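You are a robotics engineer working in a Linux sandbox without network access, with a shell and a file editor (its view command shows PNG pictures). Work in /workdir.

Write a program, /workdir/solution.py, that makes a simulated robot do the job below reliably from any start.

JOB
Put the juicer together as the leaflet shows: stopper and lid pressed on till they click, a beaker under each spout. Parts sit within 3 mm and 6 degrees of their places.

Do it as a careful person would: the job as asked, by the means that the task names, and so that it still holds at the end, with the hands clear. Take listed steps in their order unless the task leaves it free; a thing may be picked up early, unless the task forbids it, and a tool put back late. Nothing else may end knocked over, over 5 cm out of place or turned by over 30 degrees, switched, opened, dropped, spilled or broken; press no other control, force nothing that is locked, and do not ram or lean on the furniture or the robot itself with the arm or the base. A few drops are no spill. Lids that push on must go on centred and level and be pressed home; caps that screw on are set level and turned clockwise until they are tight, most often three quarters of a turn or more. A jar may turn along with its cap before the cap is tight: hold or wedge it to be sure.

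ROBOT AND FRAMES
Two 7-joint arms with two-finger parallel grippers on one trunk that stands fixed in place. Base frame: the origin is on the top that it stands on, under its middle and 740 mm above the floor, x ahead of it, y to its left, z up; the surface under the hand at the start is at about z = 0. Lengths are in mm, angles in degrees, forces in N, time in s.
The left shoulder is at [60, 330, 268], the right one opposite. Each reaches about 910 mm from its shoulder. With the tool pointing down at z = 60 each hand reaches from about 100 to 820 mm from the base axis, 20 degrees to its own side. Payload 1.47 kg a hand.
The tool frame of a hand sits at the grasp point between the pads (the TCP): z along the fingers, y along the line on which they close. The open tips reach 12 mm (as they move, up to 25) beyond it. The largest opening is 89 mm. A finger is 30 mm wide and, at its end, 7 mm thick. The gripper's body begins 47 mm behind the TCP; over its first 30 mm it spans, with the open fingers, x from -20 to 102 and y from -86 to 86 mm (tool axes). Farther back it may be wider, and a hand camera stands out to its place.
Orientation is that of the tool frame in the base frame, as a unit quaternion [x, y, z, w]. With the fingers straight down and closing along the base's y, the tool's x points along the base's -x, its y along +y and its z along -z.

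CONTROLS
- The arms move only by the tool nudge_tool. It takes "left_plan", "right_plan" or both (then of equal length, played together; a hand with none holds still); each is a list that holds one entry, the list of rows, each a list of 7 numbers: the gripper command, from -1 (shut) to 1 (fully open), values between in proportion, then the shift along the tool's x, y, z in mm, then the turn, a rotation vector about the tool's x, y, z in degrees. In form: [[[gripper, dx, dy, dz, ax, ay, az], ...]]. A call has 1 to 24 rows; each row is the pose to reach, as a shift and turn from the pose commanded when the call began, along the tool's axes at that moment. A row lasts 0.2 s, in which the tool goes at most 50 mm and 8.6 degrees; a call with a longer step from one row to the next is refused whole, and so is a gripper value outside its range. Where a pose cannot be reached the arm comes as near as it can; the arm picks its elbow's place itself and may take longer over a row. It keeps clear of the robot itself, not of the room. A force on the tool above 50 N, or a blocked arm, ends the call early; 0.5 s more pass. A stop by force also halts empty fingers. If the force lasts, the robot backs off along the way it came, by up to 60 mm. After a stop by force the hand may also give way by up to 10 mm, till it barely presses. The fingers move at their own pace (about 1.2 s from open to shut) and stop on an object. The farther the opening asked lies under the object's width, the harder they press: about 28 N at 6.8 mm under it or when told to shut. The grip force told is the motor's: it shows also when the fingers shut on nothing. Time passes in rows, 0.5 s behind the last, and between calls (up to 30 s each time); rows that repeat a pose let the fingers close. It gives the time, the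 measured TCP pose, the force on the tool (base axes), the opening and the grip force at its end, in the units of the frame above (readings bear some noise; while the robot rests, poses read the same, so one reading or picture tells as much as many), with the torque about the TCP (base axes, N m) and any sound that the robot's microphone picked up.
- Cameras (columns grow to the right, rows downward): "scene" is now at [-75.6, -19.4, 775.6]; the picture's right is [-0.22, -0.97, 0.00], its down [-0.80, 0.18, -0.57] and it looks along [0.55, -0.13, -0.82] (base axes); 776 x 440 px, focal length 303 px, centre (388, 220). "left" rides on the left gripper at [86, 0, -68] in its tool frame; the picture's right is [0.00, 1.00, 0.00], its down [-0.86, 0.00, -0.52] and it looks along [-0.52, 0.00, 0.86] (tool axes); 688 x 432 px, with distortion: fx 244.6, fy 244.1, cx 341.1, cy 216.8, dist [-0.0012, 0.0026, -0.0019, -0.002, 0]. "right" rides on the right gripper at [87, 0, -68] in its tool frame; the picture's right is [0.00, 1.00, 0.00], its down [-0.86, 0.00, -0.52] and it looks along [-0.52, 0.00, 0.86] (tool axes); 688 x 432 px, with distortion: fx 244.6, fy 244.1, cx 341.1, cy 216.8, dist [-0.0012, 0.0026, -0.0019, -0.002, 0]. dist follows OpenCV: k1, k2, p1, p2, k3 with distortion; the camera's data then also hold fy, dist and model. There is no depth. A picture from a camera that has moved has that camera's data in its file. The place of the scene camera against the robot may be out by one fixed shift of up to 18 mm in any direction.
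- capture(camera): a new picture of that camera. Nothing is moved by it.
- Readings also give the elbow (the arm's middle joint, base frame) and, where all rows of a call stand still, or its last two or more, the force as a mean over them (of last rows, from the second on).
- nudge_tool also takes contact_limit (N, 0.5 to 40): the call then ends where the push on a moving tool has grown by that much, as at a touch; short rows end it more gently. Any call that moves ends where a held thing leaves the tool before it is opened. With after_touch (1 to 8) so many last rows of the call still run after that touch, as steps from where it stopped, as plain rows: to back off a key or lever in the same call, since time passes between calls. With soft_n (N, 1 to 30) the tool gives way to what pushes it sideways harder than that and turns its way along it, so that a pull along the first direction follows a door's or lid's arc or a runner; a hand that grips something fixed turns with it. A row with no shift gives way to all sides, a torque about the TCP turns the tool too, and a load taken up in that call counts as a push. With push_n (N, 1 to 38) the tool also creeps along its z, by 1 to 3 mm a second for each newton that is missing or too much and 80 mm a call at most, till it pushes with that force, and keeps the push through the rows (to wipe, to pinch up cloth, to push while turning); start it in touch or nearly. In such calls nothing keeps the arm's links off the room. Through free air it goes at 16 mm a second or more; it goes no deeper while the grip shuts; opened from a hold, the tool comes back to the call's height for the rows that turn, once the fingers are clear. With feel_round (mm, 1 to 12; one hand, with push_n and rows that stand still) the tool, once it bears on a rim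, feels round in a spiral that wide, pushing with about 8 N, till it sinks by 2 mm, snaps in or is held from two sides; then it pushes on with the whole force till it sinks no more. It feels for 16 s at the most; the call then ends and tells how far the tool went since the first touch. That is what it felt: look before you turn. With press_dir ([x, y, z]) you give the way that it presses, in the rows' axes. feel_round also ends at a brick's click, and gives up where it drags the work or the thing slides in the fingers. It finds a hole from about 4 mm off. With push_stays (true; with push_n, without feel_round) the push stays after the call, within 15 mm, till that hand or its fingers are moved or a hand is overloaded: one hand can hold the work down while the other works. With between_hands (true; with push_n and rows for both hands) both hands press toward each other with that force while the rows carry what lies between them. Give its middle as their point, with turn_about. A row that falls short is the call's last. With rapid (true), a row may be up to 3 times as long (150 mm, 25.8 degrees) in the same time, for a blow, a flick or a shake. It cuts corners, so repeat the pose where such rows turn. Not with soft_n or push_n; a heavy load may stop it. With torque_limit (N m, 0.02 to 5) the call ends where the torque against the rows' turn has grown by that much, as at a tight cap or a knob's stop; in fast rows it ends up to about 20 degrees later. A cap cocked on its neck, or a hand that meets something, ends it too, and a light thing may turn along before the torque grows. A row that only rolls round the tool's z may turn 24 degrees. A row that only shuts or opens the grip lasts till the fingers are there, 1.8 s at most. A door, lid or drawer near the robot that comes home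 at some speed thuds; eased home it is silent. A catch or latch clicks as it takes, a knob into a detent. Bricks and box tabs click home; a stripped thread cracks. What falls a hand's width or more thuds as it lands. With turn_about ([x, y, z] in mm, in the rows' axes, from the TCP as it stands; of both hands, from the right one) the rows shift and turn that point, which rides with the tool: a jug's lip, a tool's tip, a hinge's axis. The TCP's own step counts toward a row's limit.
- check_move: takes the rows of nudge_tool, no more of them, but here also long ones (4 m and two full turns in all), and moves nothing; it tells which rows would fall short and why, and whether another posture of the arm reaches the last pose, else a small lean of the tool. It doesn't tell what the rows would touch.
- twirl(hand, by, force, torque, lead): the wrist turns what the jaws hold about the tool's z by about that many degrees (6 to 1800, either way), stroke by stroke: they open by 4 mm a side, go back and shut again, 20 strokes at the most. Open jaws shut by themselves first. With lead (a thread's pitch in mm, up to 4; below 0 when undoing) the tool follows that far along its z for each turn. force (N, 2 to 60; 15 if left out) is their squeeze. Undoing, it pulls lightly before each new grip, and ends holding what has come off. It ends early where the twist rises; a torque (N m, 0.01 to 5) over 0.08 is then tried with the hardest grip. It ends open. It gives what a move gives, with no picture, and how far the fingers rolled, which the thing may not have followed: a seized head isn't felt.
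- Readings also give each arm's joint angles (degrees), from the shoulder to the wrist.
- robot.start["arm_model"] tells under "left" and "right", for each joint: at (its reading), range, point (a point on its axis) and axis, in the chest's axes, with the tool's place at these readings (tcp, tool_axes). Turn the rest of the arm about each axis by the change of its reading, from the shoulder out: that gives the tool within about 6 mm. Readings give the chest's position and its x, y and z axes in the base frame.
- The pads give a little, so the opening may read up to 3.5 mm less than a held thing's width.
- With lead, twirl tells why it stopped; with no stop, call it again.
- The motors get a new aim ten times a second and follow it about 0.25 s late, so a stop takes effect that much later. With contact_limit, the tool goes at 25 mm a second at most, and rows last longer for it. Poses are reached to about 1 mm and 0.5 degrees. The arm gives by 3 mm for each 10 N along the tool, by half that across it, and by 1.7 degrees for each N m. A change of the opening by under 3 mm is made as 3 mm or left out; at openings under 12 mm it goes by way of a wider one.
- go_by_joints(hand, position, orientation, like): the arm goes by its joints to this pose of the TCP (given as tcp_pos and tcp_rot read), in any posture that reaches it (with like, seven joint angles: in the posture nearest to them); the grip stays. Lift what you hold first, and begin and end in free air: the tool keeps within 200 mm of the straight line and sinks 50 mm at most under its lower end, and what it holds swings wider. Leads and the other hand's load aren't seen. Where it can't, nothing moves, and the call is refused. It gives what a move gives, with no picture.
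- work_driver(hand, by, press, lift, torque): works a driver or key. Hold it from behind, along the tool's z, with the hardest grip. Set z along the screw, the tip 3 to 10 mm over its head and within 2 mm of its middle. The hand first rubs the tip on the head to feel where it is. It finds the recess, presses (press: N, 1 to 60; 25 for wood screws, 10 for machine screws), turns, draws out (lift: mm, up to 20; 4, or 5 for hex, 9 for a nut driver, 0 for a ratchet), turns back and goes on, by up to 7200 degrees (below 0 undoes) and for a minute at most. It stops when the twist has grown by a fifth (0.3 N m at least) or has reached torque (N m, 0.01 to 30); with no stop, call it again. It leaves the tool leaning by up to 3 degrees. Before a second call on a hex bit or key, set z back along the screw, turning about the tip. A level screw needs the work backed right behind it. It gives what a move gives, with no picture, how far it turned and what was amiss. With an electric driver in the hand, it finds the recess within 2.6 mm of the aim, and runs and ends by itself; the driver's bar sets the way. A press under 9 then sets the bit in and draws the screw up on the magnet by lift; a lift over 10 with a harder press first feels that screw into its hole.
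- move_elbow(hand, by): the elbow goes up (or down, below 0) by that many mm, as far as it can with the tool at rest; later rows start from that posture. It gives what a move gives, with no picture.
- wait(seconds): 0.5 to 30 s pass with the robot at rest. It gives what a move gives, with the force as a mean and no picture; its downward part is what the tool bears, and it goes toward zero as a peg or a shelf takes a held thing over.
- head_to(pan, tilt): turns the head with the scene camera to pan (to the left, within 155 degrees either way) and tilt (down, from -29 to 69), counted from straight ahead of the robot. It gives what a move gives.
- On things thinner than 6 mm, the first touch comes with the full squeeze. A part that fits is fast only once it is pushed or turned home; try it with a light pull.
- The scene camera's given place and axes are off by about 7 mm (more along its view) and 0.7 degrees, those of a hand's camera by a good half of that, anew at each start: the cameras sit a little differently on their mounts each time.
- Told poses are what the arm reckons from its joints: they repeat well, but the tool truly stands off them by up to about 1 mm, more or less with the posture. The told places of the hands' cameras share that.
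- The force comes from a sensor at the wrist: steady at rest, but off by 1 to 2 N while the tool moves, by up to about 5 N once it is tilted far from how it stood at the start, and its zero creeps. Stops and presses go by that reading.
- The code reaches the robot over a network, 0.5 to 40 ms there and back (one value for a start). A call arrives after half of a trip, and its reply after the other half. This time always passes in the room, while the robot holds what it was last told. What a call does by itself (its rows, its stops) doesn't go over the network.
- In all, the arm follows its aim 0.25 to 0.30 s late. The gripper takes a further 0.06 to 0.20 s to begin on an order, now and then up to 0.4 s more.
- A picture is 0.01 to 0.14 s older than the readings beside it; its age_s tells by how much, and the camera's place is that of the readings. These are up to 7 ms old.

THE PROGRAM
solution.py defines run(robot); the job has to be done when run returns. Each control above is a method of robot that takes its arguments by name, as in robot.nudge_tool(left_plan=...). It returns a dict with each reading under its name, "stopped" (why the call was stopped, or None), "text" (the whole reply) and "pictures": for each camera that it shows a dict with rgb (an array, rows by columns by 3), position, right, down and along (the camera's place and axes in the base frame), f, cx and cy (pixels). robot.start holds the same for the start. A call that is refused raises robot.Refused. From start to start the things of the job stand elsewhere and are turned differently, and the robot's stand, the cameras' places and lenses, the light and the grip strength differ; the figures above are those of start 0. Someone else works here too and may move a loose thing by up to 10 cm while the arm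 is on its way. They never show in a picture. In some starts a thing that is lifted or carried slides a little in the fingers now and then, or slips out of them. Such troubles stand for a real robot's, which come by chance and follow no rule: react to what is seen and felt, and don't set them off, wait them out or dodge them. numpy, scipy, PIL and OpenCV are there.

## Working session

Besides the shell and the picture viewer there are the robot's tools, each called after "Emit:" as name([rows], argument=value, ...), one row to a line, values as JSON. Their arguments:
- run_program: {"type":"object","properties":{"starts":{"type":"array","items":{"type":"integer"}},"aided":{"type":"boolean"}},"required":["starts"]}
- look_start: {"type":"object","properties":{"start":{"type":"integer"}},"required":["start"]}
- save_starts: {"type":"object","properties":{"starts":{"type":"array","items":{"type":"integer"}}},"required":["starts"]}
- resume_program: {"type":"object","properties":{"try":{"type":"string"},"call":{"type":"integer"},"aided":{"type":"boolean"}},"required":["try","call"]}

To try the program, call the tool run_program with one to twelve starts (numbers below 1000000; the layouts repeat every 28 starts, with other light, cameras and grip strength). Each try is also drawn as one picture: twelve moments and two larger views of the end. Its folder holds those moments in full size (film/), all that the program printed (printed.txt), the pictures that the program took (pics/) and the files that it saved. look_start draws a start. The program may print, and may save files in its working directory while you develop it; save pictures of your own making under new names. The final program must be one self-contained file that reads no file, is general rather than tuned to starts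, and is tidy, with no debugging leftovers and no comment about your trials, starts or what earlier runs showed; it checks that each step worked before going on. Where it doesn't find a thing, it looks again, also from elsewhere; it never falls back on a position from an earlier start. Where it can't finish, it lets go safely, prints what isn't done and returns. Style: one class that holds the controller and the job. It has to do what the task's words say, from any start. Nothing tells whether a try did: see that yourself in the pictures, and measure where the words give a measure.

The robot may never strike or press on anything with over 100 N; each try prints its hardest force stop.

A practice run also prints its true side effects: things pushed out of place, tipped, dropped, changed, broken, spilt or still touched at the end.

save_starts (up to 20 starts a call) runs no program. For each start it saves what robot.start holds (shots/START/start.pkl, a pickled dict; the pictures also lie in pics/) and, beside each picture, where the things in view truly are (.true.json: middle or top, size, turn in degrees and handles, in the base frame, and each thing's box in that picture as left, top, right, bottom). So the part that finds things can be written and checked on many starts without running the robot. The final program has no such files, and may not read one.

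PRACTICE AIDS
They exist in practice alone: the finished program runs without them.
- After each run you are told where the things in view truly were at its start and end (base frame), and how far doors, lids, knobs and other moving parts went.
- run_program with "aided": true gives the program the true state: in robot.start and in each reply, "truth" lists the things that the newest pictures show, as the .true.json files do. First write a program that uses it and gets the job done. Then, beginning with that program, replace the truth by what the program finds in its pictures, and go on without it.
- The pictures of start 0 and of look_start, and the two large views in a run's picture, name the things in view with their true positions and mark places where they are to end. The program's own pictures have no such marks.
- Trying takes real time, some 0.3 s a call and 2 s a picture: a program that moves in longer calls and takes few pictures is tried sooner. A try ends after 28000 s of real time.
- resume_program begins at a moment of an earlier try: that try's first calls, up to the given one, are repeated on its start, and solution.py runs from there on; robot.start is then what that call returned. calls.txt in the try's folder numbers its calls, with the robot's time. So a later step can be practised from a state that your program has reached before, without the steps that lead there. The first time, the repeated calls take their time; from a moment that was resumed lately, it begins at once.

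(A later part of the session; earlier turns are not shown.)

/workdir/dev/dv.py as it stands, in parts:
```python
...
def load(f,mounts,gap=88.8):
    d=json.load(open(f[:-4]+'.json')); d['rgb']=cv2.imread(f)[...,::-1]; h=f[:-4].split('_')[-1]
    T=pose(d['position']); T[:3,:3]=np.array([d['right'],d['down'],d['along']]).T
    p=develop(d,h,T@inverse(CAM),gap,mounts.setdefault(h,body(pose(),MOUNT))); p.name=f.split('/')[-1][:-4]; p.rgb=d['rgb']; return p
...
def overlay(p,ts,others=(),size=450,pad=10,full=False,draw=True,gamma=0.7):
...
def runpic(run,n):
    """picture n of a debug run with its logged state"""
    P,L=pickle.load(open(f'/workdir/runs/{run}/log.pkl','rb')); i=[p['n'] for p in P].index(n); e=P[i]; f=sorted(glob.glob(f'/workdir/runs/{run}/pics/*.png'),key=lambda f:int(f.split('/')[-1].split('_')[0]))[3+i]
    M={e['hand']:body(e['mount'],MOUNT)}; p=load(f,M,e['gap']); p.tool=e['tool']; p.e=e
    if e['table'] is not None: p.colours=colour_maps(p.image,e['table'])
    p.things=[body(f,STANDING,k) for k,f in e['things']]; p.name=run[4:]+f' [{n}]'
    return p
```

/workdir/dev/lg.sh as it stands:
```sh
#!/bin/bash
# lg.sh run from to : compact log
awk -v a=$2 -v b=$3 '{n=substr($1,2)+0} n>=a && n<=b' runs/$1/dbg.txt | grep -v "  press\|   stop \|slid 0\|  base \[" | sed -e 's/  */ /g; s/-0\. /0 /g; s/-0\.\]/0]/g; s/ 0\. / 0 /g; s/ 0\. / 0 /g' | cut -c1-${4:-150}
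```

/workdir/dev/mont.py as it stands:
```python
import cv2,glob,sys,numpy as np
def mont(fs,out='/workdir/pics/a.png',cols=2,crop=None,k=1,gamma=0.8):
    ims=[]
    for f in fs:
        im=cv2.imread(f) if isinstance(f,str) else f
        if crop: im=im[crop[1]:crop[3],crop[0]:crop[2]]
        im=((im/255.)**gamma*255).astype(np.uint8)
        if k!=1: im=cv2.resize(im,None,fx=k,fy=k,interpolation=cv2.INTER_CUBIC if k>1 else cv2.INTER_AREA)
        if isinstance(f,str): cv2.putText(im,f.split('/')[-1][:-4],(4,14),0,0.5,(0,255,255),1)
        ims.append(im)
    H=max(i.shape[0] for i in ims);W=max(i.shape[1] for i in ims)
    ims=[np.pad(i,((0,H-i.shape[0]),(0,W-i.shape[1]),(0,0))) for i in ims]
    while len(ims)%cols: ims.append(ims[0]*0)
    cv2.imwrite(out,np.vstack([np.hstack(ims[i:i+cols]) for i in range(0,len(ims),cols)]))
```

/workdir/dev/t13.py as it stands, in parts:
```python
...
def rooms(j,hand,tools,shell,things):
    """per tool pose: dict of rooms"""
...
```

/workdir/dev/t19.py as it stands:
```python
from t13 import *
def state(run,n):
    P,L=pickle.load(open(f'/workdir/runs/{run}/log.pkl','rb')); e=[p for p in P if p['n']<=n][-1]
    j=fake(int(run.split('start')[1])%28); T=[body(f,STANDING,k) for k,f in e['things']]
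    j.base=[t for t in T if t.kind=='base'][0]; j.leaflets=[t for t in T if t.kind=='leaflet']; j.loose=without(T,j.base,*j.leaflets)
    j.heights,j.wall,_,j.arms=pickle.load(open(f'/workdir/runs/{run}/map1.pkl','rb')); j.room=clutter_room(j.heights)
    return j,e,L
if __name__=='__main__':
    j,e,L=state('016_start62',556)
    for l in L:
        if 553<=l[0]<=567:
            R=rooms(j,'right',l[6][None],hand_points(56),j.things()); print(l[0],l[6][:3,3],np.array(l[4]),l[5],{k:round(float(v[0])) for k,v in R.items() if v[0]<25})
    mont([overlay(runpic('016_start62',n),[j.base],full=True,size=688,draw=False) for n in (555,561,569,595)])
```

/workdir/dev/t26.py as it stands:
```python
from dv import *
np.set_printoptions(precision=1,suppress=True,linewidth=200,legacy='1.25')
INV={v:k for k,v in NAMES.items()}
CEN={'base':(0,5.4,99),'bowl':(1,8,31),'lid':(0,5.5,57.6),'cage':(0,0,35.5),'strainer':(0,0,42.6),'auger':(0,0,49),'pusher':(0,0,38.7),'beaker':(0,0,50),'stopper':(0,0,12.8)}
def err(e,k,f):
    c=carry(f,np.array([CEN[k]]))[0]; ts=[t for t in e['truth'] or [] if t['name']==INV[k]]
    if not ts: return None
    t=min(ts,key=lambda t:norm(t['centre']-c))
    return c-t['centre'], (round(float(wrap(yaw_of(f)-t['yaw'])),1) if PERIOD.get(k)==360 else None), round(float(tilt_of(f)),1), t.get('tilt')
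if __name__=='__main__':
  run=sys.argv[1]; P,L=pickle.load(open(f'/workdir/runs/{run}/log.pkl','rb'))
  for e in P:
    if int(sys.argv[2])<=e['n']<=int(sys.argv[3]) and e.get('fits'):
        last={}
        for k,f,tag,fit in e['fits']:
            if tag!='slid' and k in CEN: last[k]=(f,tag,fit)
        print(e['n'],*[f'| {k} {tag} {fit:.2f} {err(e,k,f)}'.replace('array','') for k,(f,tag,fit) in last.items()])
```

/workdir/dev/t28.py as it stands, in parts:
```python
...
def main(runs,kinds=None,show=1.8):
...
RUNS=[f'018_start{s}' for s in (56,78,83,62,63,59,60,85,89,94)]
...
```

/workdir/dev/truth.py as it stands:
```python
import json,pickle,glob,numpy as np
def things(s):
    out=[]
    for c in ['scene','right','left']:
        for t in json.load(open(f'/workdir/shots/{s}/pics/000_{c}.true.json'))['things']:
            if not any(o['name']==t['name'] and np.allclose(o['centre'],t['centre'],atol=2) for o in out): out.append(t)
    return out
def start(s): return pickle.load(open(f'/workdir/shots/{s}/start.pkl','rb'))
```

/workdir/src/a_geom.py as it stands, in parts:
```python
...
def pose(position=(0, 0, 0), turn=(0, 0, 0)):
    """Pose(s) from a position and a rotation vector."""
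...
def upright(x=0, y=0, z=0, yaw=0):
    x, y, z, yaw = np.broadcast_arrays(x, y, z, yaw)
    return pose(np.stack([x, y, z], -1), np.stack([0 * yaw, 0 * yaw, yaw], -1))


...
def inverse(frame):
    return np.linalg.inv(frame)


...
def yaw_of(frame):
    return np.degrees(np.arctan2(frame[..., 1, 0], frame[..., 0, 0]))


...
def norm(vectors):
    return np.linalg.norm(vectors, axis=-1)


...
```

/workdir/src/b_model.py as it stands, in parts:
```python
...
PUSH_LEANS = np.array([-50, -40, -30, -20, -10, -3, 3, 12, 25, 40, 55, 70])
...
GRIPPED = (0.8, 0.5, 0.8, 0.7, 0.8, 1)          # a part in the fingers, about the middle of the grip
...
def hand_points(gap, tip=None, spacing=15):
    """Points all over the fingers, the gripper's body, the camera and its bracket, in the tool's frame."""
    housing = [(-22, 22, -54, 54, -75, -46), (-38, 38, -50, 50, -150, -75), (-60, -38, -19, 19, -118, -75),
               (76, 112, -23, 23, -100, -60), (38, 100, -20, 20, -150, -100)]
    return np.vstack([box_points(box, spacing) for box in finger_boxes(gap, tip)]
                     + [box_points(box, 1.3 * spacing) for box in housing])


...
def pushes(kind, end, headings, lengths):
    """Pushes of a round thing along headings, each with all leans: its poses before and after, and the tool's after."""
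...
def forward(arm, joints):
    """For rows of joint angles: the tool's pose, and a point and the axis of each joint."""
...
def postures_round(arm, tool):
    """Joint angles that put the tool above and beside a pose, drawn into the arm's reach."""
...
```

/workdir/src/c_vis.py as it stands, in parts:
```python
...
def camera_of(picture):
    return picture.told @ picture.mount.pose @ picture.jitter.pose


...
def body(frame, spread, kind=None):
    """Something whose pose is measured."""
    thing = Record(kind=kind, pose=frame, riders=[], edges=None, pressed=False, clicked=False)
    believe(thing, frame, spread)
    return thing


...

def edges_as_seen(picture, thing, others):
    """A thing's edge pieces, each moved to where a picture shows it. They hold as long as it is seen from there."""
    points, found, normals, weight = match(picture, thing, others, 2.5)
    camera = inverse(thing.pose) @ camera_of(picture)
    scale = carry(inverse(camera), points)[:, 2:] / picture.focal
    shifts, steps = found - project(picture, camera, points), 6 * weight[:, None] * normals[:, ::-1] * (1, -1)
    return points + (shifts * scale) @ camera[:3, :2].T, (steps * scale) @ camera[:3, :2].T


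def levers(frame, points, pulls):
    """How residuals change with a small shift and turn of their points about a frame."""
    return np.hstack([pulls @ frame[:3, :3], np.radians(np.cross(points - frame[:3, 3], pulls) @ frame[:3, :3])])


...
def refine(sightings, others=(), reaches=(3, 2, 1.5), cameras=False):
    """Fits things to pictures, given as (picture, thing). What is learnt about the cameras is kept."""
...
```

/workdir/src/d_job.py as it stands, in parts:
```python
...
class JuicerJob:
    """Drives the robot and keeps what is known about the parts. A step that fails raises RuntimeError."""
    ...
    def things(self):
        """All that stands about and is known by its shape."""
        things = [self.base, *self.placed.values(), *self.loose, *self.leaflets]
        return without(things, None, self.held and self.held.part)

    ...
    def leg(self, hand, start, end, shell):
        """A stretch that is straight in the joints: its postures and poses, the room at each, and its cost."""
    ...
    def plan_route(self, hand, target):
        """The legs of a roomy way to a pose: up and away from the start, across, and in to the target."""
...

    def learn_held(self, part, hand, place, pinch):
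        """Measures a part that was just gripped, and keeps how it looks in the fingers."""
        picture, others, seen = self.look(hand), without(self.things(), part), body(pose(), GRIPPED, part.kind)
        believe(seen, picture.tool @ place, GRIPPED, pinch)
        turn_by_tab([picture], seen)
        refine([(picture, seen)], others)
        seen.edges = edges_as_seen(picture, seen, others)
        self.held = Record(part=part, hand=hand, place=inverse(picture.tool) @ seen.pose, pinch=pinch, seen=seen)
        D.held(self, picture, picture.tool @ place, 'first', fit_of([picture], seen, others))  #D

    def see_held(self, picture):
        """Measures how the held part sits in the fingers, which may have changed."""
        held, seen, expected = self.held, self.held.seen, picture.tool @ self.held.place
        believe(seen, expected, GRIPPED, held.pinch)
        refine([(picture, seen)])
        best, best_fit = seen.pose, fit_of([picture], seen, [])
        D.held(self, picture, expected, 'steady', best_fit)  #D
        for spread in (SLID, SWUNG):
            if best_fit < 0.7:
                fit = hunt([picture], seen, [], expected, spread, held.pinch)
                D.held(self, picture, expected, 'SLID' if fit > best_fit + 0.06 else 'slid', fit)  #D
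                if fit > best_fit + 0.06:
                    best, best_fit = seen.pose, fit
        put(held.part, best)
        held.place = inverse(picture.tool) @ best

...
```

```bash
cd /workdir/dev; export OMP_NUM_THREADS=1; cat t25.py; cat > t31.py <<'E'
from t19 import *
run,n,hand=sys.argv[1],int(sys.argv[2]),sys.argv[3]
j,e,L=state(run,n)
l=[l for l in L if l[1]==hand and l[0]<=n][-1]; print(l[0],l[6][:3,3],np.array(l[4]),e['gap'],[(t.kind,t.pose[:3,3]) for t in j.things()])
j.reading=dict(j.reading); j.reading[hand+'_joint angles']=l[4]; j.reading[hand+'_tcp_pos']=l[6][:3,3]; j.reading[hand+'_tcp_rot']=Rotation.from_matrix(l[6][:3,:3]).as_quat(); j.reading[hand+'_finger_gap']=e['gap']
arm=j.arms[hand]; shell=hand_points(e['gap'],spacing=25); start=np.array(l[4])
R=rooms(j,hand,l[6][None],shell,j.things()); print({k:round(float(v[0])) for k,v in R.items() if v[0]<40})
V=postures_round(arm,l[6]); print(len(V))
for v in V:
    g=j.leg(hand,start,v,shell); print(forward(arm,v[None])[0][0,:3,3],v,g.cost,g.room.round())
E
python3 t31.py 018_start60 479 left
```

```text
from t19 import *
import dv
class D2:
    log=staticmethod(lambda *a: None)
    def route(h,c,legs): print('   route',h,round(c,1),legs and [(len(l.joints),round(float(l.room.min())),int(l.tools[-1][2,3])) for l in legs],end=' ')
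dv.D=D2
run=sys.argv[1]; P,L=pickle.load(open(f'/workdir/runs/{run}/log.pkl','rb'))
i=0;k=0
while i<len(L)-1:
    if L[i+1][2] and not L[i][2] and L[i][1]==L[i+1][1] and L[i][0]>40:
        m=i+1
        while m+1<len(L) and L[m+1][2] and L[m+1][0]==L[m][0]+1 and L[m+1][1]==L[m][1]: m+=1
        nxt=[p for p in P if p['n']>=L[m][0]]
        if nxt:
            j,e,_=state(run,nxt[0]['n']); h=L[i][1]
            j.reading=dict(j.reading); j.reading[h+'_joint angles']=L[i][4]; j.reading[h+'_tcp_pos']=L[i][6][:3,3]; j.reading[h+'_tcp_rot']=Rotation.from_matrix(L[i][6][:3,:3]).as_quat(); j.reading[h+'_finger_gap']=e['gap'] if e['hand']==h else 40
            if e['held'] and e['hand']==h: j.held=Record(part=body(pose(),KNOWN,e['held'][0]),hand=h,place=e['held'][1])
            t0=time.time(); print(L[i][0],e['held'] and e['held'][0],L[i][6][:3,3],L[m][6][:3,3],end='')
            try: j.plan_route(h,L[m][6])
            except RuntimeError as x: print(x,end='')
            print(f'{time.time()-t0:.1f}s')
        i=m
    else: i+=1
478 [ 336. -297.  390.] [  68.   34.    4.   50.  -14.   79. -138.] 62.0 [('base', array([ 336., -324.,   -0.])), ('bowl', array([ 336., -324.,  118.])), ('stopper', array([ 249., -326.,  148.])), ('cage', array([ 337., -324.,  123.])), ('strainer', array([ 336., -324.,  123.])), ('auger', array([ 336., -324.,  123.])), ('lid', array([ 336., -324.,  175.])), ('beaker', array([ 408., -687.,   -0.])), ('beaker', array([474., 103.,   0.])), ('pusher', array([ 335., -296.,  230.])), ('holder', array([ 482., -389.,   -0.])), ('leaflet', array([541., 112.,   4.])), ('leaflet', array([546., 596.,   4.]))]
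{}
8
[ 315. -239.  440.] [  70.   19.    0.   64.  -12.   80. -139.] 0.5521255463508098 [56. 60. 60. 60. 60. 60. 60. 60. 60. 60. 60. 60. 60. 60. 60. 60. 60.]
[ 298. -192.  500.] [  70.   13.    0.   62.  -12.   88. -141.] 0.7108864678764966 [56. 60. 60. 60. 60. 60. 60. 60. 60. 60. 60. 60. 60. 60. 60. 60. 60. 60. 60. 60. 60.]
[ 366. -233.  420.] [  65.   21.    0.   64.  -10.   76. -144.] 0.5251829769872388 [56. 59. 60. 60. 60. 60. 60. 60. 60. 60. 60. 60. 60. 60. 60. 60.]
[ 361. -235.  420.] [  66.   21.    0.   64.  -10.   76. -143.] 0.5214686982825314 [56. 59. 60. 60. 60. 60. 60. 60. 60. 60. 60. 60. 60. 60. 60. 60.]
[ 306. -245.  420.] [  71.   18.    0.   68.  -12.   76. -138.] 0.6476626544759619 [56. 59. 60. 60. 60. 60. 60. 60. 60. 60. 60. 60. 60. 60. 60. 60. 60. 60. 60.]
[ 268. -268.  420.] [  76.   21.    0.   64.  -13.   79. -134.] 14.940146520142802 [56. 58. 60. 60. 60. 60. 60. 60. 60. 60. 60. 60. 60. 60. 60. 60. 60.]
[ 282. -264.  420.] [  74.   21.    0.   64.  -13.   78. -135.] 1.441050657090531 [56. 59. 60. 60. 60. 60. 60. 60. 60. 60. 60. 60. 60. 60. 60. 60.]
[ 328. -249.  420.] [  69.   21.    0.   64.  -11.   77. -140.] 0.5111835915165992 [56. 59. 60. 60. 60. 60. 60. 60. 60. 60. 60. 60. 60. 60. 60. 60.]
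```

```bash
cd /workdir/dev; export OMP_NUM_THREADS=1; cat >> t31.py <<'E'
import dv
class D2:
    log=staticmethod(lambda *a: None)
    def route(h,c,legs): print('   route',h,round(c,1),legs and [(len(l.joints),round(float(l.room.min())),int(l.tools[-1][2,3])) for l in legs])
dv.D=D2
j.plan_route(hand,arm.parking)
E
python3 t31.py 018_start60 479 left | tail -3; python3 - <<'E'
from t19 import *
P,L=pickle.load(open(f'/workdir/runs/018_start60/log.pkl','rb'))
for l in L:
    if 474<=l[0]<=500: print(l[0],l[1],l[2],l[6][:3,3],np.array(l[4]))
E
cd ..; sed -n 474,484p runs/018_start60/calls.txt | cut -c1-200; dev/lg.sh 018_start60 516 600 190 | grep -v "^\[[0-9]*\] feeling\|track" | head -40
```

```text
[ 282. -264.  420.] [  74.   21.    0.   64.  -13.   78. -135.] 1.441050657090531 [56. 59. 60. 60. 60. 60. 60. 60. 60. 60. 60. 60. 60. 60. 60. 60.]
[ 328. -249.  420.] [  69.   21.    0.   64.  -11.   77. -140.] 0.5111835915165992 [56. 59. 60. 60. 60. 60. 60. 60. 60. 60. 60. 60. 60. 60. 60. 60.]
   route left inf None
476 left False [ 336. -297.  318.] [  67.   29.    3.   70.  -14.   65. -136.]
477 left False [ 336. -297.  356.] [  68.   30.    4.   61.  -14.   72. -137.]
478 left False [ 336. -297.  390.] [  68.   34.    4.   50.  -14.   79. -138.]
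480 left True [410. 150. 400.] [ 26. -15.   1. 104.   0.  91. 117.]
483 left True [381. 387. 430.] [-11. -26.   0. 108.   0.  97.  80.]
484 left True [410. 439. 400.] [-17. -20.   0. 108.   0.  91.  73.]
486 left True [411. 749. 400.] [-48.  18.  -3.  66.   1.  96.  39.]
488 left True [290. 780. 400.] [ -66.    8.    3.   79.   -0.   93. -153.]
490 left True [290. 461. 400.] [ -31.  -39.    1.  122.    0.   97. -120.]
492 left True [347. 298. 401.] [  7. -34.  -0. 119.  -0.  95. -84.]
493 left True [290. 120. 400.] [ 42. -30.   1. 116.   0.  94. -48.]
495 left True [320. 172. 429.] [ 31. -30.   0. 111.   0.  98. -59.]
496 left True [411. 415. 446.] [-14. -18.   0.  99.   0.  99. -74.]
497 left True [279. 688. 450.] [-56.  -7.  -2.  87.  -0.  99. -88.]
498 left True [250. 740. 420.] [-58.  -2.  -7.  88.  -0.  94. -95.]
499 right True [ 280. -688.  450.] [-54.  -6.  -4.  87.  -0.  99. -88.]
500 right True [ 555. -450.  384.] [ -10.   -2.    2.   98.  -13.   74. -106.]
474 778.1 s nudge_tool
475 779.5 s nudge_tool
476 780.5 s nudge_tool
477 782.9 s nudge_tool
478 784.0 s nudge_tool
479 784.2 s capture
480 819.1 s go_by_joints
481 821.6 s nudge_tool
482 821.8 s capture
483 824.6 s go_by_joints
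484 826.5 s go_by_joints
[516] held beaker gap 55.5 steady 0.92 [-0.3 0.1 -0.1 0 0 0 ]
[516] carry beaker 8.4 turn 225 [ 0 0 44.] [ 0 0 44.]
[520] held beaker gap 54.8 steady -0.00 [ 0.4 -0.3 0 -0.4 -0.4 0 ]
[520] held beaker gap 54.8 SLID 0.95 [-2.8 -0.9 5.3 0.2 -2.7 -0.3]
[522] held beaker gap 54.8 steady 0.94 [-0.3 0.1 -0.3 0.1 0 0 ]
[527] set beaker short [0.5 0 0.1] [-0.1, -0.6, 0.9]
[539] sits beaker 2 [ -4.2 -110.6 0 ] tilt 0.0 turn 43.3
[539] push right 42.3 [ -1. -110.7]
[545] recognise beaker 0.43@[ 222.4 -237.8 50. ]t0 0.06@[ 181. -304.3 50. ]t0 0.55@[ 29.6 -332.8 50. ]t0 0.35@[ 58.8 -297.6 50. ]t0
[545] plan beaker taking [308.8 308.9] setting [220.7 307.5]
[545] push starts [(50, 218), (51, 223), (53, 37), (55, 10)]
[545] -> right 319.8 lean -45 False
[545] TROUBLE no hand can bring the beaker to its place
[545] route right 121.1 [(33, 35), (200, 23), (2, 23)]
[554] STOPPED go_by_joints stopped (right hand): the arm was blocked (upper arm on something outside); the commanded pose is now the measured one [ -37.4 -351.3 376.3]
[554] LANDED right [-18.7 -5.6 16.3 -0.9 -0.3 0.2] [-160.4 -70.7 -2.5 136.9 -1.5 113.7 3. ] [-168.6 -76. 0 140.6 0 115.4 -3.5]
[555] STOPPED go_by_joints stopped (right hand): the arm was blocked (upper arm on something outside); the commanded pose is now the measured one [ -24.9 -355.8 367. ]
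[555] LANDED right [-11.2 2. 7. -0.5 -0.4 -7.2] [-156.6 -73.6 -1.9 139. -1.3 114.7 -0.5] [-159.2 -76.3 0 140.6 0 115.7 -9.2]
[555] recognise beaker 0.32@[ 100.2 -344.3 50. ]t0 0.20@[ 19.4 -365.4 50. ]t0 0.25@[ 81.1 -346.3 50. ]t0 0.12@[ 243.9 -469. 50. ]t0
[589] recognise holder 0.14@[ 97.3 -309.9 8. ]t0 0.20@[ 102.8 -345.8 8. ]t0 0.26@[ 226.2 -215.9 8. ]t0 0.81@[ 482.5 -388.7 8. ]t0
[589] survey wall 745 {'right': array([-0.4, -0.2, 7.6, 0 , -0.3, -0.3]), 'left': array([ 1.2, -0.6, 3.4, 0.4, 0.1, 0.5])}
[589] beaker 0.77@[ 408.2 -686.4 50. ]t0 -0.0 next [0.35, 0.2, 0.28, 0.07]
[589] beaker 0.74@[ 223.7 -217.7 50. ]t0 -0.0 next [0.35, 0.2, 0.28, 0.07]
[589] leaflet [542.6 113. ] 2.0
[589] leaflet [546. 595.5] 0.0
[589] push right 10.8 [ -0.5 -111.1]
[594] LANDED right [ 0.1 0.1 0 -0.2 0 -0.1] [-26.4 0.9 25.5 96.8 -9.1 100.5 -59.9] [ 0.6 0.8 -1.9 96.8 -8.6 100.4 -60.5]Traceback (most recent call last):
  File "/workdir/dev/t31.py", line 16, in <module>
    j.plan_route(hand,arm.parking)
    ~~~~~~~~~~~~^^^^^^^^^^^^^^^^^^
  File "/workdir/src/d_job.py", line 269, in plan_route
    raise RuntimeError(f'the {hand} hand has no free way there')
RuntimeError: the left hand has no free way there
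```

```bash
cd /workdir; grep "^\[54[0-9]\]" runs/018_start60/dbg.txt | cut -c1-160 | head; cd dev; export OMP_NUM_THREADS=1; python3 - <<'E'
from dv import *
ims=[]
for n in (544,545):
    p=runpic('018_start60',n); ims.append(overlay(p,[t for t in p.things if t.kind=='beaker' and t.pose[0,3]<300],p.things,size=688,full=True))
mont(ims,cols=2,gamma=1)
E
```

```text
[544] track base+ r [544] fit 0.67 w 1004 [ 0.   0.6  0.  -0.   0.   0. ]
[545] track beaker r [545] fit 0.42 w 506 [ 3.   4.5  0.   0.  -0.   0. ]
[545] recognise beaker 0.43@[ 222.4 -237.8   50. ]t0 0.06@[ 181.  -304.3   50. ]t0 0.55@[  29.6 -332.8   50. ]t0 0.35@[  58.8 -297.6   50. ]t0
[545] plan beaker taking [308.8 308.9] setting [220.7 307.5]
[545]   push starts [(50, 218), (51, 223), (53, 37), (55, 10)]
[545]   -> right 319.8 lean -45 False
[545] TROUBLE no hand can bring the beaker to its place
[545] route right 121.1 [(33, 35), (200, 23), (2, 23)]
```

View /workdir/pics/a.png

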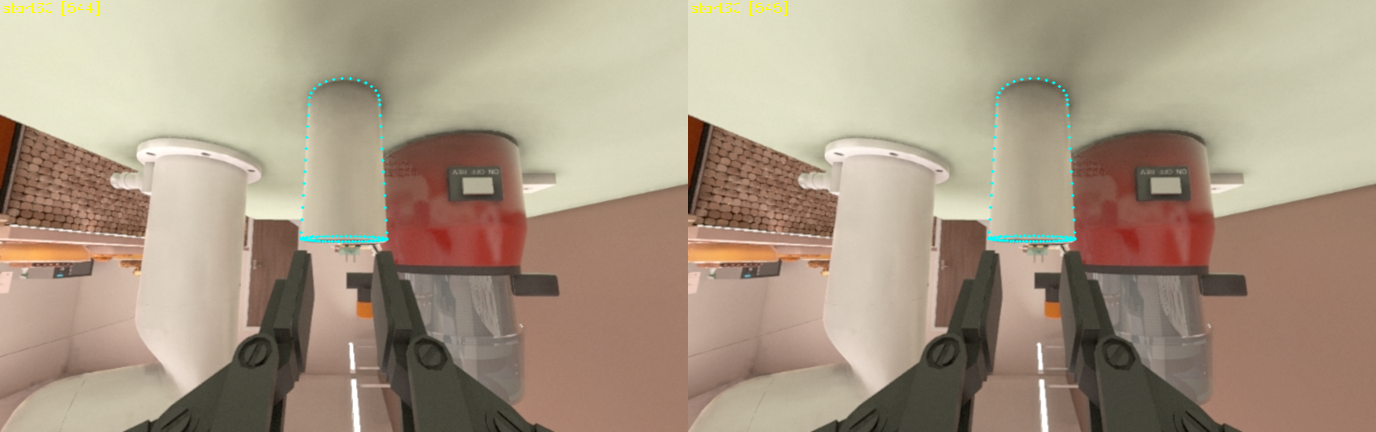

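```bash
cd /workdir; grep -h " track " runs/01[678]*/dbg.txt | awk '{f=$7+0; b=int(f*20)/20; c[$3" "b]++} END{for(k in c) print k,c[k]}' | sort -k1,1 -k2,2n | awk '{if($1!=p){printf "\n%s:",$1;p=$1} printf " %s:%s",$2,$3}'; echo; grep " track " runs/01[78]*/dbg.txt | awk '$7<0.45' | sed -e 's/  */ /g' | cut -c6-130; grep -B3 -A6 "pushing the holder" runs/018_start56/dbg.txt | sed -e 's/  */ /g' | cut -c1-170; dev/lg.sh 018_start83 395 460 150 | grep -v track
```

```text
auger: 0:1 0.55:1 0.6:4 0.65:5 0.7:12 0.75:19 0.8:11 0.85:5 0.9:3 0.95:2
base: 0.45:1 0.5:1 0.55:2 0.6:3 0.65:6 0.7:11 0.75:18 0.8:9 0.85:8 0.9:3
base+: 0:25 0.05:2 0.4:2 0.45:6 0.5:20 0.55:43 0.6:70 0.65:83 0.7:74 0.75:136 0.8:86 0.85:16 0.9:4 0.95:2
beaker: 0:3 0.05:1 0.4:7 0.45:9 0.5:17 0.55:33 0.6:33 0.65:35 0.7:32 0.75:42 0.8:29 0.85:13 0.9:7 0.95:5
bowl: 0:3 0.55:8 0.6:27 0.65:21 0.7:31 0.75:52 0.8:62 0.85:12 0.9:3
cage: 0.45:2 0.5:2 0.6:3 0.65:6 0.7:13 0.75:21 0.8:19
holder: 0.75:1 0.8:3 0.85:1
lid: 0:2 0.5:1 0.55:6 0.6:15 0.65:34 0.7:42 0.75:8 0.8:2 0.85:1
pusher: 0.55:5 0.6:12 0.65:11 0.7:10 0.75:5 0.8:5 0.85:7 0.9:3 0.95:1
stopper: 0:2 0.2:2 0.3:2 0.35:3 0.5:3 0.65:1 0.7:7 0.75:12 0.8:17 0.85:17 0.9:3
strainer: 0:2 0.35:3 0.4:3 0.45:4 0.5:5 0.55:2 0.6:5 0.65:12 0.7:2 0.75:7 0.8:6 0.85:11 0.9:16
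018_start59/dbg.txt:[156] track strainer r [156] fit -0.02 w 1054 [-3.8 3.7 -0. 0. -0. -0. ]
018_start59/dbg.txt:[249] track bowl r [249] fit 0.00 w 0 [ 0.1 0. -0. -0. -0. -0. ]
018_start60/dbg.txt:[140] track strainer r [140] fit -0.01 w 1078 [ 1.7 -6.1 -0. -0. 0. 0. ]
018_start60/dbg.txt:[545] track beaker r [545] fit 0.42 w 506 [ 3. 4.5 0. 0. -0. 0. ]
018_start62/dbg.txt:[429] track beaker r [429] fit 0.43 w 438 [ 0.3 1.2 0. 0. -0. 0. ]
018_start62/dbg.txt:[437] track beaker r [437] fit 0.44 w 430 [ 0.5 1.3 0. -0. 0. 0. ]
018_start63/dbg.txt:[203] track bowl r [203] fit 0.00 w 0 [ 0. -0. -0. 0. -0. 0.]
018_start63/dbg.txt:[315] track beaker r [315] fit 0.44 w 239 [-0.5 0.5 0. 0. -0. 0. ]
018_start78/dbg.txt:[83] track stopper r [83] fit 0.00 w 0 [ 0. 0. 0. 0. -0. 0.]
018_start78/dbg.txt:[357] track base+ r [357] fit 0.43 w 1036 [-1.3 1.3 0. 0. 0. 0. ]
018_start78/dbg.txt:[371] track beaker r [368] fit 0.01 w 417 [ 3.7 2.4 -0. 0. 0. 0. ]
018_start78/dbg.txt:[371] track beaker r [371] fit 0.09 w 418 [ 6.6 -1.7 0. -0. -0. 0. ]
018_start83/dbg.txt:[313] track beaker r [313] fit 0.04 w 599 [ 3.6 -5.8 -0. 0. 0. -0. ]
018_start85/dbg.txt:[206] track bowl r [206] fit 0.00 w 0 [ 0. 0. -0. 0. 0. 0.]
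018_start85/dbg.txt:[313] track beaker r [313] fit 0.44 w 436 [-0.7 -0.7 0. 0. -0. 0. ]
018_start85/dbg.txt:[319] track beaker r [319] fit 0.43 w 435 [-0.7 -0.4 0. 0. -0. 0. ]
018_start85/dbg.txt:[375] track beaker r [375] fit 0.43 w 434 [-0.3 -0.4 0. -0. -0. 0. ]
[29] leaflet [546.5 694. ] 0.0
[37] track base r [37] fit 0.68 w 1036 [-0.1 0.8 0. 0. 0. -0.1]
[38] track holder r [38] fit 0.77 w 251 [ 0.1 -0.2 -0. 0. -0. -0.3]
[44] TROUBLE the hand met something while pushing the holder
[52] recognise holder 0.82@[ 474.5 -290.8 8. ]t0
[56] track base r [56] fit 0.75 w 1016 [-0.6 0.5 0. 0. -0. 0. ]
[57] track holder r [57] fit 0.83 w 186 [-0.6 -0.3 -0. 0. 0. -0.2]
[63] shift 127 [(18, array([ -7.3, -23.9])), (117, array([-12.9, -42.1])), (8, array([ 1.3, -25. ])), (8, array([ 2.2, -43.9])), (8, array([ 9.7, -23. ])), (8, array([ 17
[68] track base r [68] fit 0.72 w 1026 [-0.3 -1.7 0. -0. 0. 0. ]
[69] track base r [69] fit 0.71 w 1022 [-0. -0.1 0. -0. 0. 6.7]
[411] feeling [ 625.9 -300.9 286.5] 10.5
[412] feeling [ 613.9 -325.8 321.8] 10.5
[413] feeling [ 598.2 -349.4 356.3] 10.5
[414] feeling [ 578.8 -371.3 390. ] 10.5
[418] sits beaker 2 [0.9 0.6 0 ] tilt 0.0 turn 0.0
[418] == done beaker clock 773.3 real 1900 cpu 155
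[418] push right 0.8 [-0.6 -1.6]
[439] sits beaker 2 [-0.8 3.1 0 ] tilt 0.0 turn 0.1
[439] push right 0.9 [-0.9 3. ]
[459] sits beaker 2 [-0.8 -0.8 0 ] tilt 0.0 turn 0.0
[459] == done beaker clock 846.9 real 1971 cpu 160
```

```bash
cd /workdir/dev; export OMP_NUM_THREADS=1; cat > t32.py <<'E'
from t26 import *
import re
# pushes: where the beaker truly ended against the fingers, and against the planned goal
for run in sys.argv[1:]:
    P,L=pickle.load(open(f'/workdir/runs/{run}/log.pkl','rb')); txt=open(f'/workdir/runs/{run}/dbg.txt').read()
    for m in re.finditer(r'\[(\d+)\] push (\w+) ([\d.]+) (.*)',txt):
        n=int(m[1]); 
        if float(m[3])>=100: continue
        pics=[e for e in P if e['n']>n]
        k=[i for i,e in enumerate(pics) if abs(e['gap']-28)<3]
        if not k or k[0]>0: continue
        a=pics[1]['n']; b=pics[2]['n']
        ls=[l for l in L if a<l[0]<b and not l[2] and l[6][2,3]<110][:3]
        if len(ls)<3: continue
        T=ls[2][6]; lean=np.degrees(np.arcsin(np.clip(-T[2,0],-1,1)))
        ts=[t for e in pics[2:4] for t in e['truth'] if t['name']=='beaker' and norm(np.array(t['centre'][:2])-T[:2,3])<80]
        if not ts: continue
        c=np.array(ts[0]['centre']); d=(T[:3,3]-ls[1][6][:3,3]); d[2]=0; 
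        h=np.cross(T[:3,1],[0,0,1]); h*=np.sign(h@d)/norm(h); F=upright(0,0,0,np.degrees(np.arctan2(h[1],h[0])))
        tools=pushes('beaker',upright(*c[:2]),[yaw_of(F)],10)[2]; i=np.argmin(abs(tools[:,:3,:3]-T[:3,:3]).sum((1,2)))
        est=[(k_,err(e,k_,f)[0][:2]@F[:2,:2]) for e in pics[:1] for k_,f,_,_ in e.get('fits',[])]
        bef=[err(pics[0],k_,f)[0][:2]@F[:2,:2] for k_,f in pics[0]['things'] if k_=='base']
        aft=[(k_,err(e,k_,f)[0][:2]@F[:2,:2]) for e in pics[2:4] for k_,f,_,_ in e.get('fits',[]) if k_=='beaker']
        print(run[4:],n,m[2][0],m[4],'lean',PUSH_LEANS[i],'beaker-fingers',((tools[i]-T)[:3,3]@F[:3,:3])[:2],'landing',(ls[2][3][:3]@F[:3,:3])[:2],'base err before',*bef,'in push view',*[x[1] for x in est],'after',*[x[1] for x in aft])
E
python3 t32.py 018_start{56,59,60,62,63,78,83,85,89,94}
```

```text
start56 388 r [ 68.2 -18.7] lean 55 beaker-fingers [0.2 0.7] landing [-0.1 -0.5] base err before [-0.1 -1.1] in push view [-1.7 -1. ] after [-0.3 -0.9] [ 0.2 -1. ]
start56 450 r [1.5 1. ] lean -3 beaker-fingers [-107.   -0.] landing [ 0.  -0.3] base err before [0.1 0.6] in push view [1.4 0.9] after [-0.2  0.9] [-0.7  1.1]
start59 375 r [-35.1  61.7] lean -40 beaker-fingers [ 0.5 -0.2] landing [-0.1 -0.3] base err before [-0.1  0.1] in push view [-0.1 -1.6] after [-0.2  0.7] [ 1.  -0.2]
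start60 589 r [  -0.5 -111.1] lean -40 beaker-fingers [-0.2  0.3] landing [ 0.2 -0.2] base err before [ 0.9 -0.9] in push view [ 2.  -0.1] after [-0.4 -0.8] [-0.  -1.3]
start60 682 r [0.7 1.5] lean 3 beaker-fingers [-104.4   -0.3] landing [-0.  -0.3] base err before [ 0.7 -0.8] in push view [-0.9  0.2] after [ 0.6 -0.8] [-0.1 -0.5]
start63 290 r [-51.8 -51. ] lean -40 beaker-fingers [-0.6  1.5] landing [-2.8  0.5] base err before [2. 0.] in push view [1.1 1.4] after [-0.6  0.8] [-0.8  0.7]
start63 309 r [-4.7  0.1] lean 3 beaker-fingers [-107.5   -1.5] landing [0.2 0.4] base err before [ 0.2 -0.7] in push view [-2.  -2.3] after [ 0.8 -1. ] [ 0.7 -0.8]
start78 352 r [-1.8 -1.3] lean 3 beaker-fingers [-70.4 -64.9] landing [-0.3  0.5] base err before [ 1.1 -0.6] in push view [2.2 0.8] after [-27.1  61. ] [-30.9  57.8]
start78 381 r [-20.8  67.6] lean -30 beaker-fingers [-0.5 -0.1] landing [-0.2  0.1] base err before [-0.6 -1.2] in push view [-0.6 -1.8] after [ 0.7 -0.9] [ 0.4 -0.5]
start83 393 r [  0.7 112.1] lean 55 beaker-fingers [ 0.1 -0.2] landing [-0.5  0. ] base err before [-1.9  0.4] in push view [-1.2  0.6] after [-0.6  0.7] [-1.   1.1]
start83 418 r [-0.6 -1.6] lean 3 beaker-fingers [-105.1    0.4] landing [ 0.3 -0.5] base err before [-1.9  1.2] in push view [-4.4  0.3] after [0.1 0.5] [-0.2  1.5]
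start83 439 r [-0.9  3. ] lean 3 beaker-fingers [-106.4    1.3] landing [ 0.1 -0.4] base err before [1.9 0.2] in push view [0.2 0.8] after [ 0.2 -0.8] [ 1.3 -0.9]
start85 294 r [-0.6 -1.8] lean 3 beaker-fingers [-100.9    0.5] landing [ 0.5 -0.3] base err before [-1.1  0.6] in push view [-1.8  0.9] after [-0.1  1.3] [-0.6  0.5]
start85 355 r [1.8 0.8] lean 3 beaker-fingers [-104.4   -0.4] landing [-0.2  0.2] base err before [1.1 0.4] in push view [0.4 1.3] after [0.6 0.7] [0.2 1. ]
start89 367 r [-49.4 -50.9] lean -20 beaker-fingers [0.1 0.9] landing [0.2 0.2] base err before [0.2 0.5] in push view [ 2.6 -0.4] after [-0.8 -0.9] [ 0.4 -1.1]
start94 415 r [-34.4  61.2] lean -40 beaker-fingers [-0.2 -0.5] landing [-0.  0.] base err before [1.5 0.2] in push view [ 1.1 -0.2] after [1.3 0.7] [0.5 1.5]
```

```bash
cd /workdir/dev; export OMP_NUM_THREADS=1; cat t28.py t29.py; grep "held pusher.*first" ../runs/018*/dbg.txt | sed -e 's/  */ /g' | cut -c9-120
```

```text
"""replay in-hand measurement against logged truth"""
from t26 import *
import dv
class D0:
    held=staticmethod(lambda *a: None); log=held
dv.D=D0
def sequences(run):
    P,L=pickle.load(open(f'/workdir/runs/{run}/log.pkl','rb')); seqs=[]
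    for e in P:
        tags=[(k,tag) for k,f,tag,fit in e.get('fits',[])]
        if any(t=='first' for k,t in tags): seqs.append([e])
        elif any(t=='steady' for k,t in tags): seqs[-1].append(e)
    return P,seqs
def replay(run,P,seq):
    j=JuicerJob.__new__(JuicerJob); j.held=None; j.placed={}; j.leaflets=[]; j.base=None
    p=runpic(run,seq[0]['n']); k,f=[(k,f) for k,f,t,_ in seq[0]['fits'] if t=='first'][0]
    j.loose=p.things; part=min([t for t in j.loose if t.kind==k],key=lambda t:norm(t.pose[:3,3]-f[:3,3]))
    pinch=seq[1]['held'][2]; j.look=lambda h:p
    o=grasps(part); near=norm((o.pinches-pinch).reshape(len(o.pinches),-1))<1e-6; cand=o.tools[near]; g=cand[norm((part.pose@cand-p.tool)[:,:3,:3].reshape(len(cand),-1)).argmin()]
    j.learn_held(part,p.hand,inverse(g),pinch); out=[(seq[0]['n'],err(seq[0],k,p.tool@j.held.place),0)]
    for e in seq[1:]:
        p=runpic(run,e['n']); j.see_held(p); out.append((e['n'],err(e,k,p.tool@j.held.place),0))
    return k,out
def main(runs,kinds=None,show=1.8):
    S={}
    for run in runs:
        P,seqs=sequences(run)
        for seq in seqs:
            if len(seq)<2 or (kinds and seq[1]['held'][0] not in kinds): continue
            k,out=replay(run,P,seq); bad=[]
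            for n,e,_ in out[1:]:
                if e is None: continue
                d,yaw,t,tt=e; S.setdefault(k,[]).append((norm(d[:2]),abs(d[2]),abs(yaw or 0),abs(t-(tt or 0))))
                if norm(d)>show+0.7 or abs(yaw or 0)>show or abs(t-(tt or 0))>show: bad.append(f'{n}:{d} y{yaw} t{t}/{tt}')
            if bad: print(run[9:],k,*bad[:3],f'({len(bad)}/{len(out)-1})')
    for k,v in S.items(): print(k,len(v),'xy,z,yaw,tilt mean',np.mean(v,0).round(2).tolist(),'max',np.max(v,0).round(1).tolist())
RUNS=[f'018_start{s}' for s in (56,78,83,62,63,59,60,85,89,94)]
if __name__=='__main__': main(RUNS,sys.argv[1:])
from t28 import *
ims=[]
class D1:
    def held(j,p,exp,tag,f):
        h=j.held; print(p.name,tag,round(f,2),twist(inverse(exp@h.pinch)@h.seen.pose@h.pinch))
        if tag!='steady' or f>0.7: p.name+=tag; ims.append(overlay(p,[h.seen],[],400,25,gamma=0.55)); p.name=p.name[:-len(tag)]
dv.D=D1
for a in sys.argv[1:]:
    s,n,m=a.split(':'); run='018_start'+s; P,seqs=sequences(run); seq=[q for q in seqs if q[0]['n']==int(n)][0]
    print(replay(run,P,seq[:int(m)])[1][-1])
mont(ims[:8],cols=4,gamma=1)
018_start56/dbg.txt:[323] held pusher gap 49.2 first 0.82 [ 0.4 0.1 -0.2 0.4 -0.1 0. ]
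018_start59/dbg.txt:[284] held pusher gap 49.8 first 0.80 [ 0.5 -0.1 0.2 -0.3 0. 0. ]
018_start60/dbg.txt:[396] held pusher gap 49.6 first 0.74 [ 0.7 0.3 0.2 0.2 -0. -0. ]
018_start62/dbg.txt:[247] held pusher gap 49.9 first 0.70 [-1.1 -0.1 0.9 -0.1 0.8 -0. ]
018_start63/dbg.txt:[237] held pusher gap 49.6 first 0.84 [-0. 0. 0.3 0.2 -0.2 -0. ]
018_start78/dbg.txt:[258] held pusher gap 49.2 first 0.86 [ 0.4 -0.1 -0.7 0.1 0.2 -0. ]
018_start83/dbg.txt:[288] held pusher gap 49.5 first 0.83 [ 0.6 0.2 -0.2 0.3 0.3 -0. ]
018_start85/dbg.txt:[242] held pusher gap 49.7 first 0.83 [-0.1 -0.2 -0.6 0.5 -0. 0. ]
018_start89/dbg.txt:[252] held pusher gap 49.8 first 0.87 [ 0.3 -0.3 0.5 0.1 -0.5 -0. ]
018_start94/dbg.txt:[239] held pusher gap 49.2 first 0.71 [ 0.2 0.1 0.5 0.3 -0.2 0. ]
018_start94/dbg.txt:[357] held pusher gap 49.6 first 0.78 [-0.5 -0.5 -0.2 -0.2 0.2 0. ]
```

```bash
cd /workdir/dev; export OMP_NUM_THREADS=1; python3 - <<'E'
from t28 import *
ims=[]
for s,n in ((94,239),(60,396),(62,247),(89,252)):
    p=runpic(f'018_start{s}',n); k,f=[(k,f) for k,f,t,_ in p.e['fits'] if t=='first'][0]; t=body(f,GRIPPED,k)
    print(s,err(p.e,k,f), (inverse(f)@camera_of(p))[:3,3])
    ims.append(overlay(p,[t],[],340,25,gamma=0.45)); ims.append(overlay(p,[t],[],340,25,gamma=0.45,draw=False))
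mont(ims[::2]+ims[1::2],cols=4,gamma=1)
E
```

```text
94 (array([ 0.1, -0.2,  1. ]), None, 0.4, 0) [  -2.  -112.4   92.4]
60 (array([ 0.3,  1.1, -0.1]), None, 0.0, 0) [ -30.7 -107.3   89.7]
62 (array([ 0.5, -0.2,  1.5]), None, 0.9, 0) [  29.8 -105.3   91.6]
89 (array([ 1.5, -0.6,  0.3]), None, 0.6, 0) [-95.9  26.7 122.4]
```

View /workdir/pics/a.png

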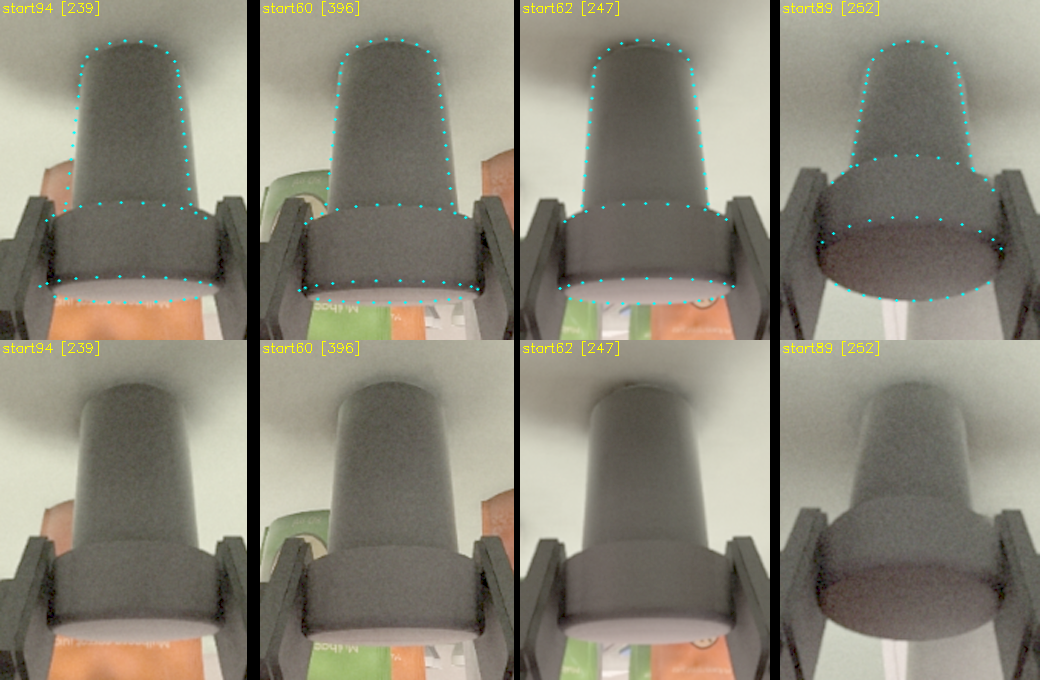

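```bash
cd /workdir/dev; export OMP_NUM_THREADS=1; cat > t33.py <<'E'
from t28 import *
import dv,inspect
reach=float(sys.argv[1]); first=eval(sys.argv[2])
src=open('/workdir/src/c_vis.py').read(); i=src.index('def edges_as_seen'); exec(src[i:src.index('def levers')].replace('others, 2.5)',f'others, {reach})'),dv.__dict__)
src=open('/workdir/src/d_job.py').read(); i=src.index('    def learn_held'); import textwrap
exec(textwrap.dedent(src[i:src.index('    def see_held')]).replace('refine([(picture, seen)], others)',f'refine([(picture, seen)], others, {first})'),dv.__dict__); JuicerJob.learn_held=dv.learn_held
print('==',sys.argv[1:]); main(RUNS,sys.argv[3:],2.5)
E
(timeout 560 python3 t33.py 2.5 "(3,2,1.5)" > /tmp/a.txt &  timeout 560 python3 t33.py 4 "(4,3,2)" > /tmp/b.txt; wait); cat /tmp/a.txt /tmp/b.txt | cut -c1-200
```

```text
== ['2.5', '(3,2,1.5)']
62 bowl 43:[-3.3 -0.3  0.1] y-0.2 t1.7/2 (1/2)
60 auger 217:[-2.8 -1.5  0.7] yNone t0.2/0 (1/2)
60 lid 306:[-1.  0.  0.] y0.9 t0.2/3 318:[-0.8  0.2 -0.3] y0.7 t1.1/5 (2/14)
94 pusher 248:[-1.5  0.8 -0.5] yNone t7.2/3 258:[-2.8  1.7  0.4] yNone t2.7/2 287:[-3.   1.8  0.3] yNone t6.1/3 (6/15)
bowl 22 xy,z,yaw,tilt mean [1.7, 0.43, 0.84, 0.54] max [3.3, 1.2, 2.1, 1.4]
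stopper 21 xy,z,yaw,tilt mean [1.09, 0.49, 0.0, 0.55] max [2.4, 1.6, 0.0, 1.8]
cage 21 xy,z,yaw,tilt mean [0.98, 0.53, 0.0, 0.23] max [1.9, 1.3, 0.0, 1.1]
strainer 20 xy,z,yaw,tilt mean [0.83, 0.52, 0.0, 0.25] max [1.8, 0.9, 0.0, 0.7]
auger 22 xy,z,yaw,tilt mean [1.04, 0.51, 0.0, 0.31] max [3.2, 1.2, 0.0, 0.8]
lid 35 xy,z,yaw,tilt mean [0.95, 0.46, 0.61, 0.71] max [2.0, 1.6, 1.4, 3.9]
pusher 56 xy,z,yaw,tilt mean [1.33, 0.58, 0.0, 0.96] max [3.7, 1.8, 0.0, 4.2]
beaker 46 xy,z,yaw,tilt mean [1.03, 0.63, 0.0, 0.35] max [2.8, 2.0, 0.0, 1.2]
== ['4', '(4,3,2)']
62 bowl 43:[-3.3 -0.3  0.1] y-0.2 t1.7/2 (1/2)
60 auger 217:[-2.8 -1.5  0.9] yNone t0.2/0 (1/2)
60 lid 306:[-1.   0.1 -0.3] y0.5 t0.3/3 318:[-0.7  0.2 -0.8] y0.4 t1.1/5 (2/14)
60 beaker 520:[-3.8 -2.8 -1.4] yNone t1.5/2 522:[-3.7 -3.2 -2.1] yNone t3.9/0 (2/3)
94 beaker 397:[0.5 3.7 0.2] yNone t0.1/0 (1/2)
bowl 22 xy,z,yaw,tilt mean [1.68, 0.44, 0.78, 0.53] max [3.3, 0.9, 2.5, 1.6]
stopper 21 xy,z,yaw,tilt mean [1.0, 0.45, 0.0, 0.48] max [2.1, 1.0, 0.0, 1.8]
cage 21 xy,z,yaw,tilt mean [1.01, 0.57, 0.0, 0.15] max [1.9, 2.1, 0.0, 0.3]
strainer 20 xy,z,yaw,tilt mean [0.81, 0.56, 0.0, 0.23] max [1.8, 1.3, 0.0, 0.7]
auger 22 xy,z,yaw,tilt mean [1.1, 0.57, 0.0, 0.29] max [3.2, 1.4, 0.0, 0.6]
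lid 35 xy,z,yaw,tilt mean [0.97, 0.46, 0.39, 0.74] max [2.0, 1.7, 1.0, 3.9]
pusher 56 xy,z,yaw,tilt mean [0.94, 0.61, 0.0, 0.65] max [2.7, 1.5, 0.0, 1.7]
beaker 46 xy,z,yaw,tilt mean [1.3, 0.59, 0.0, 0.42] max [4.9, 2.1, 0.0, 3.9]
```

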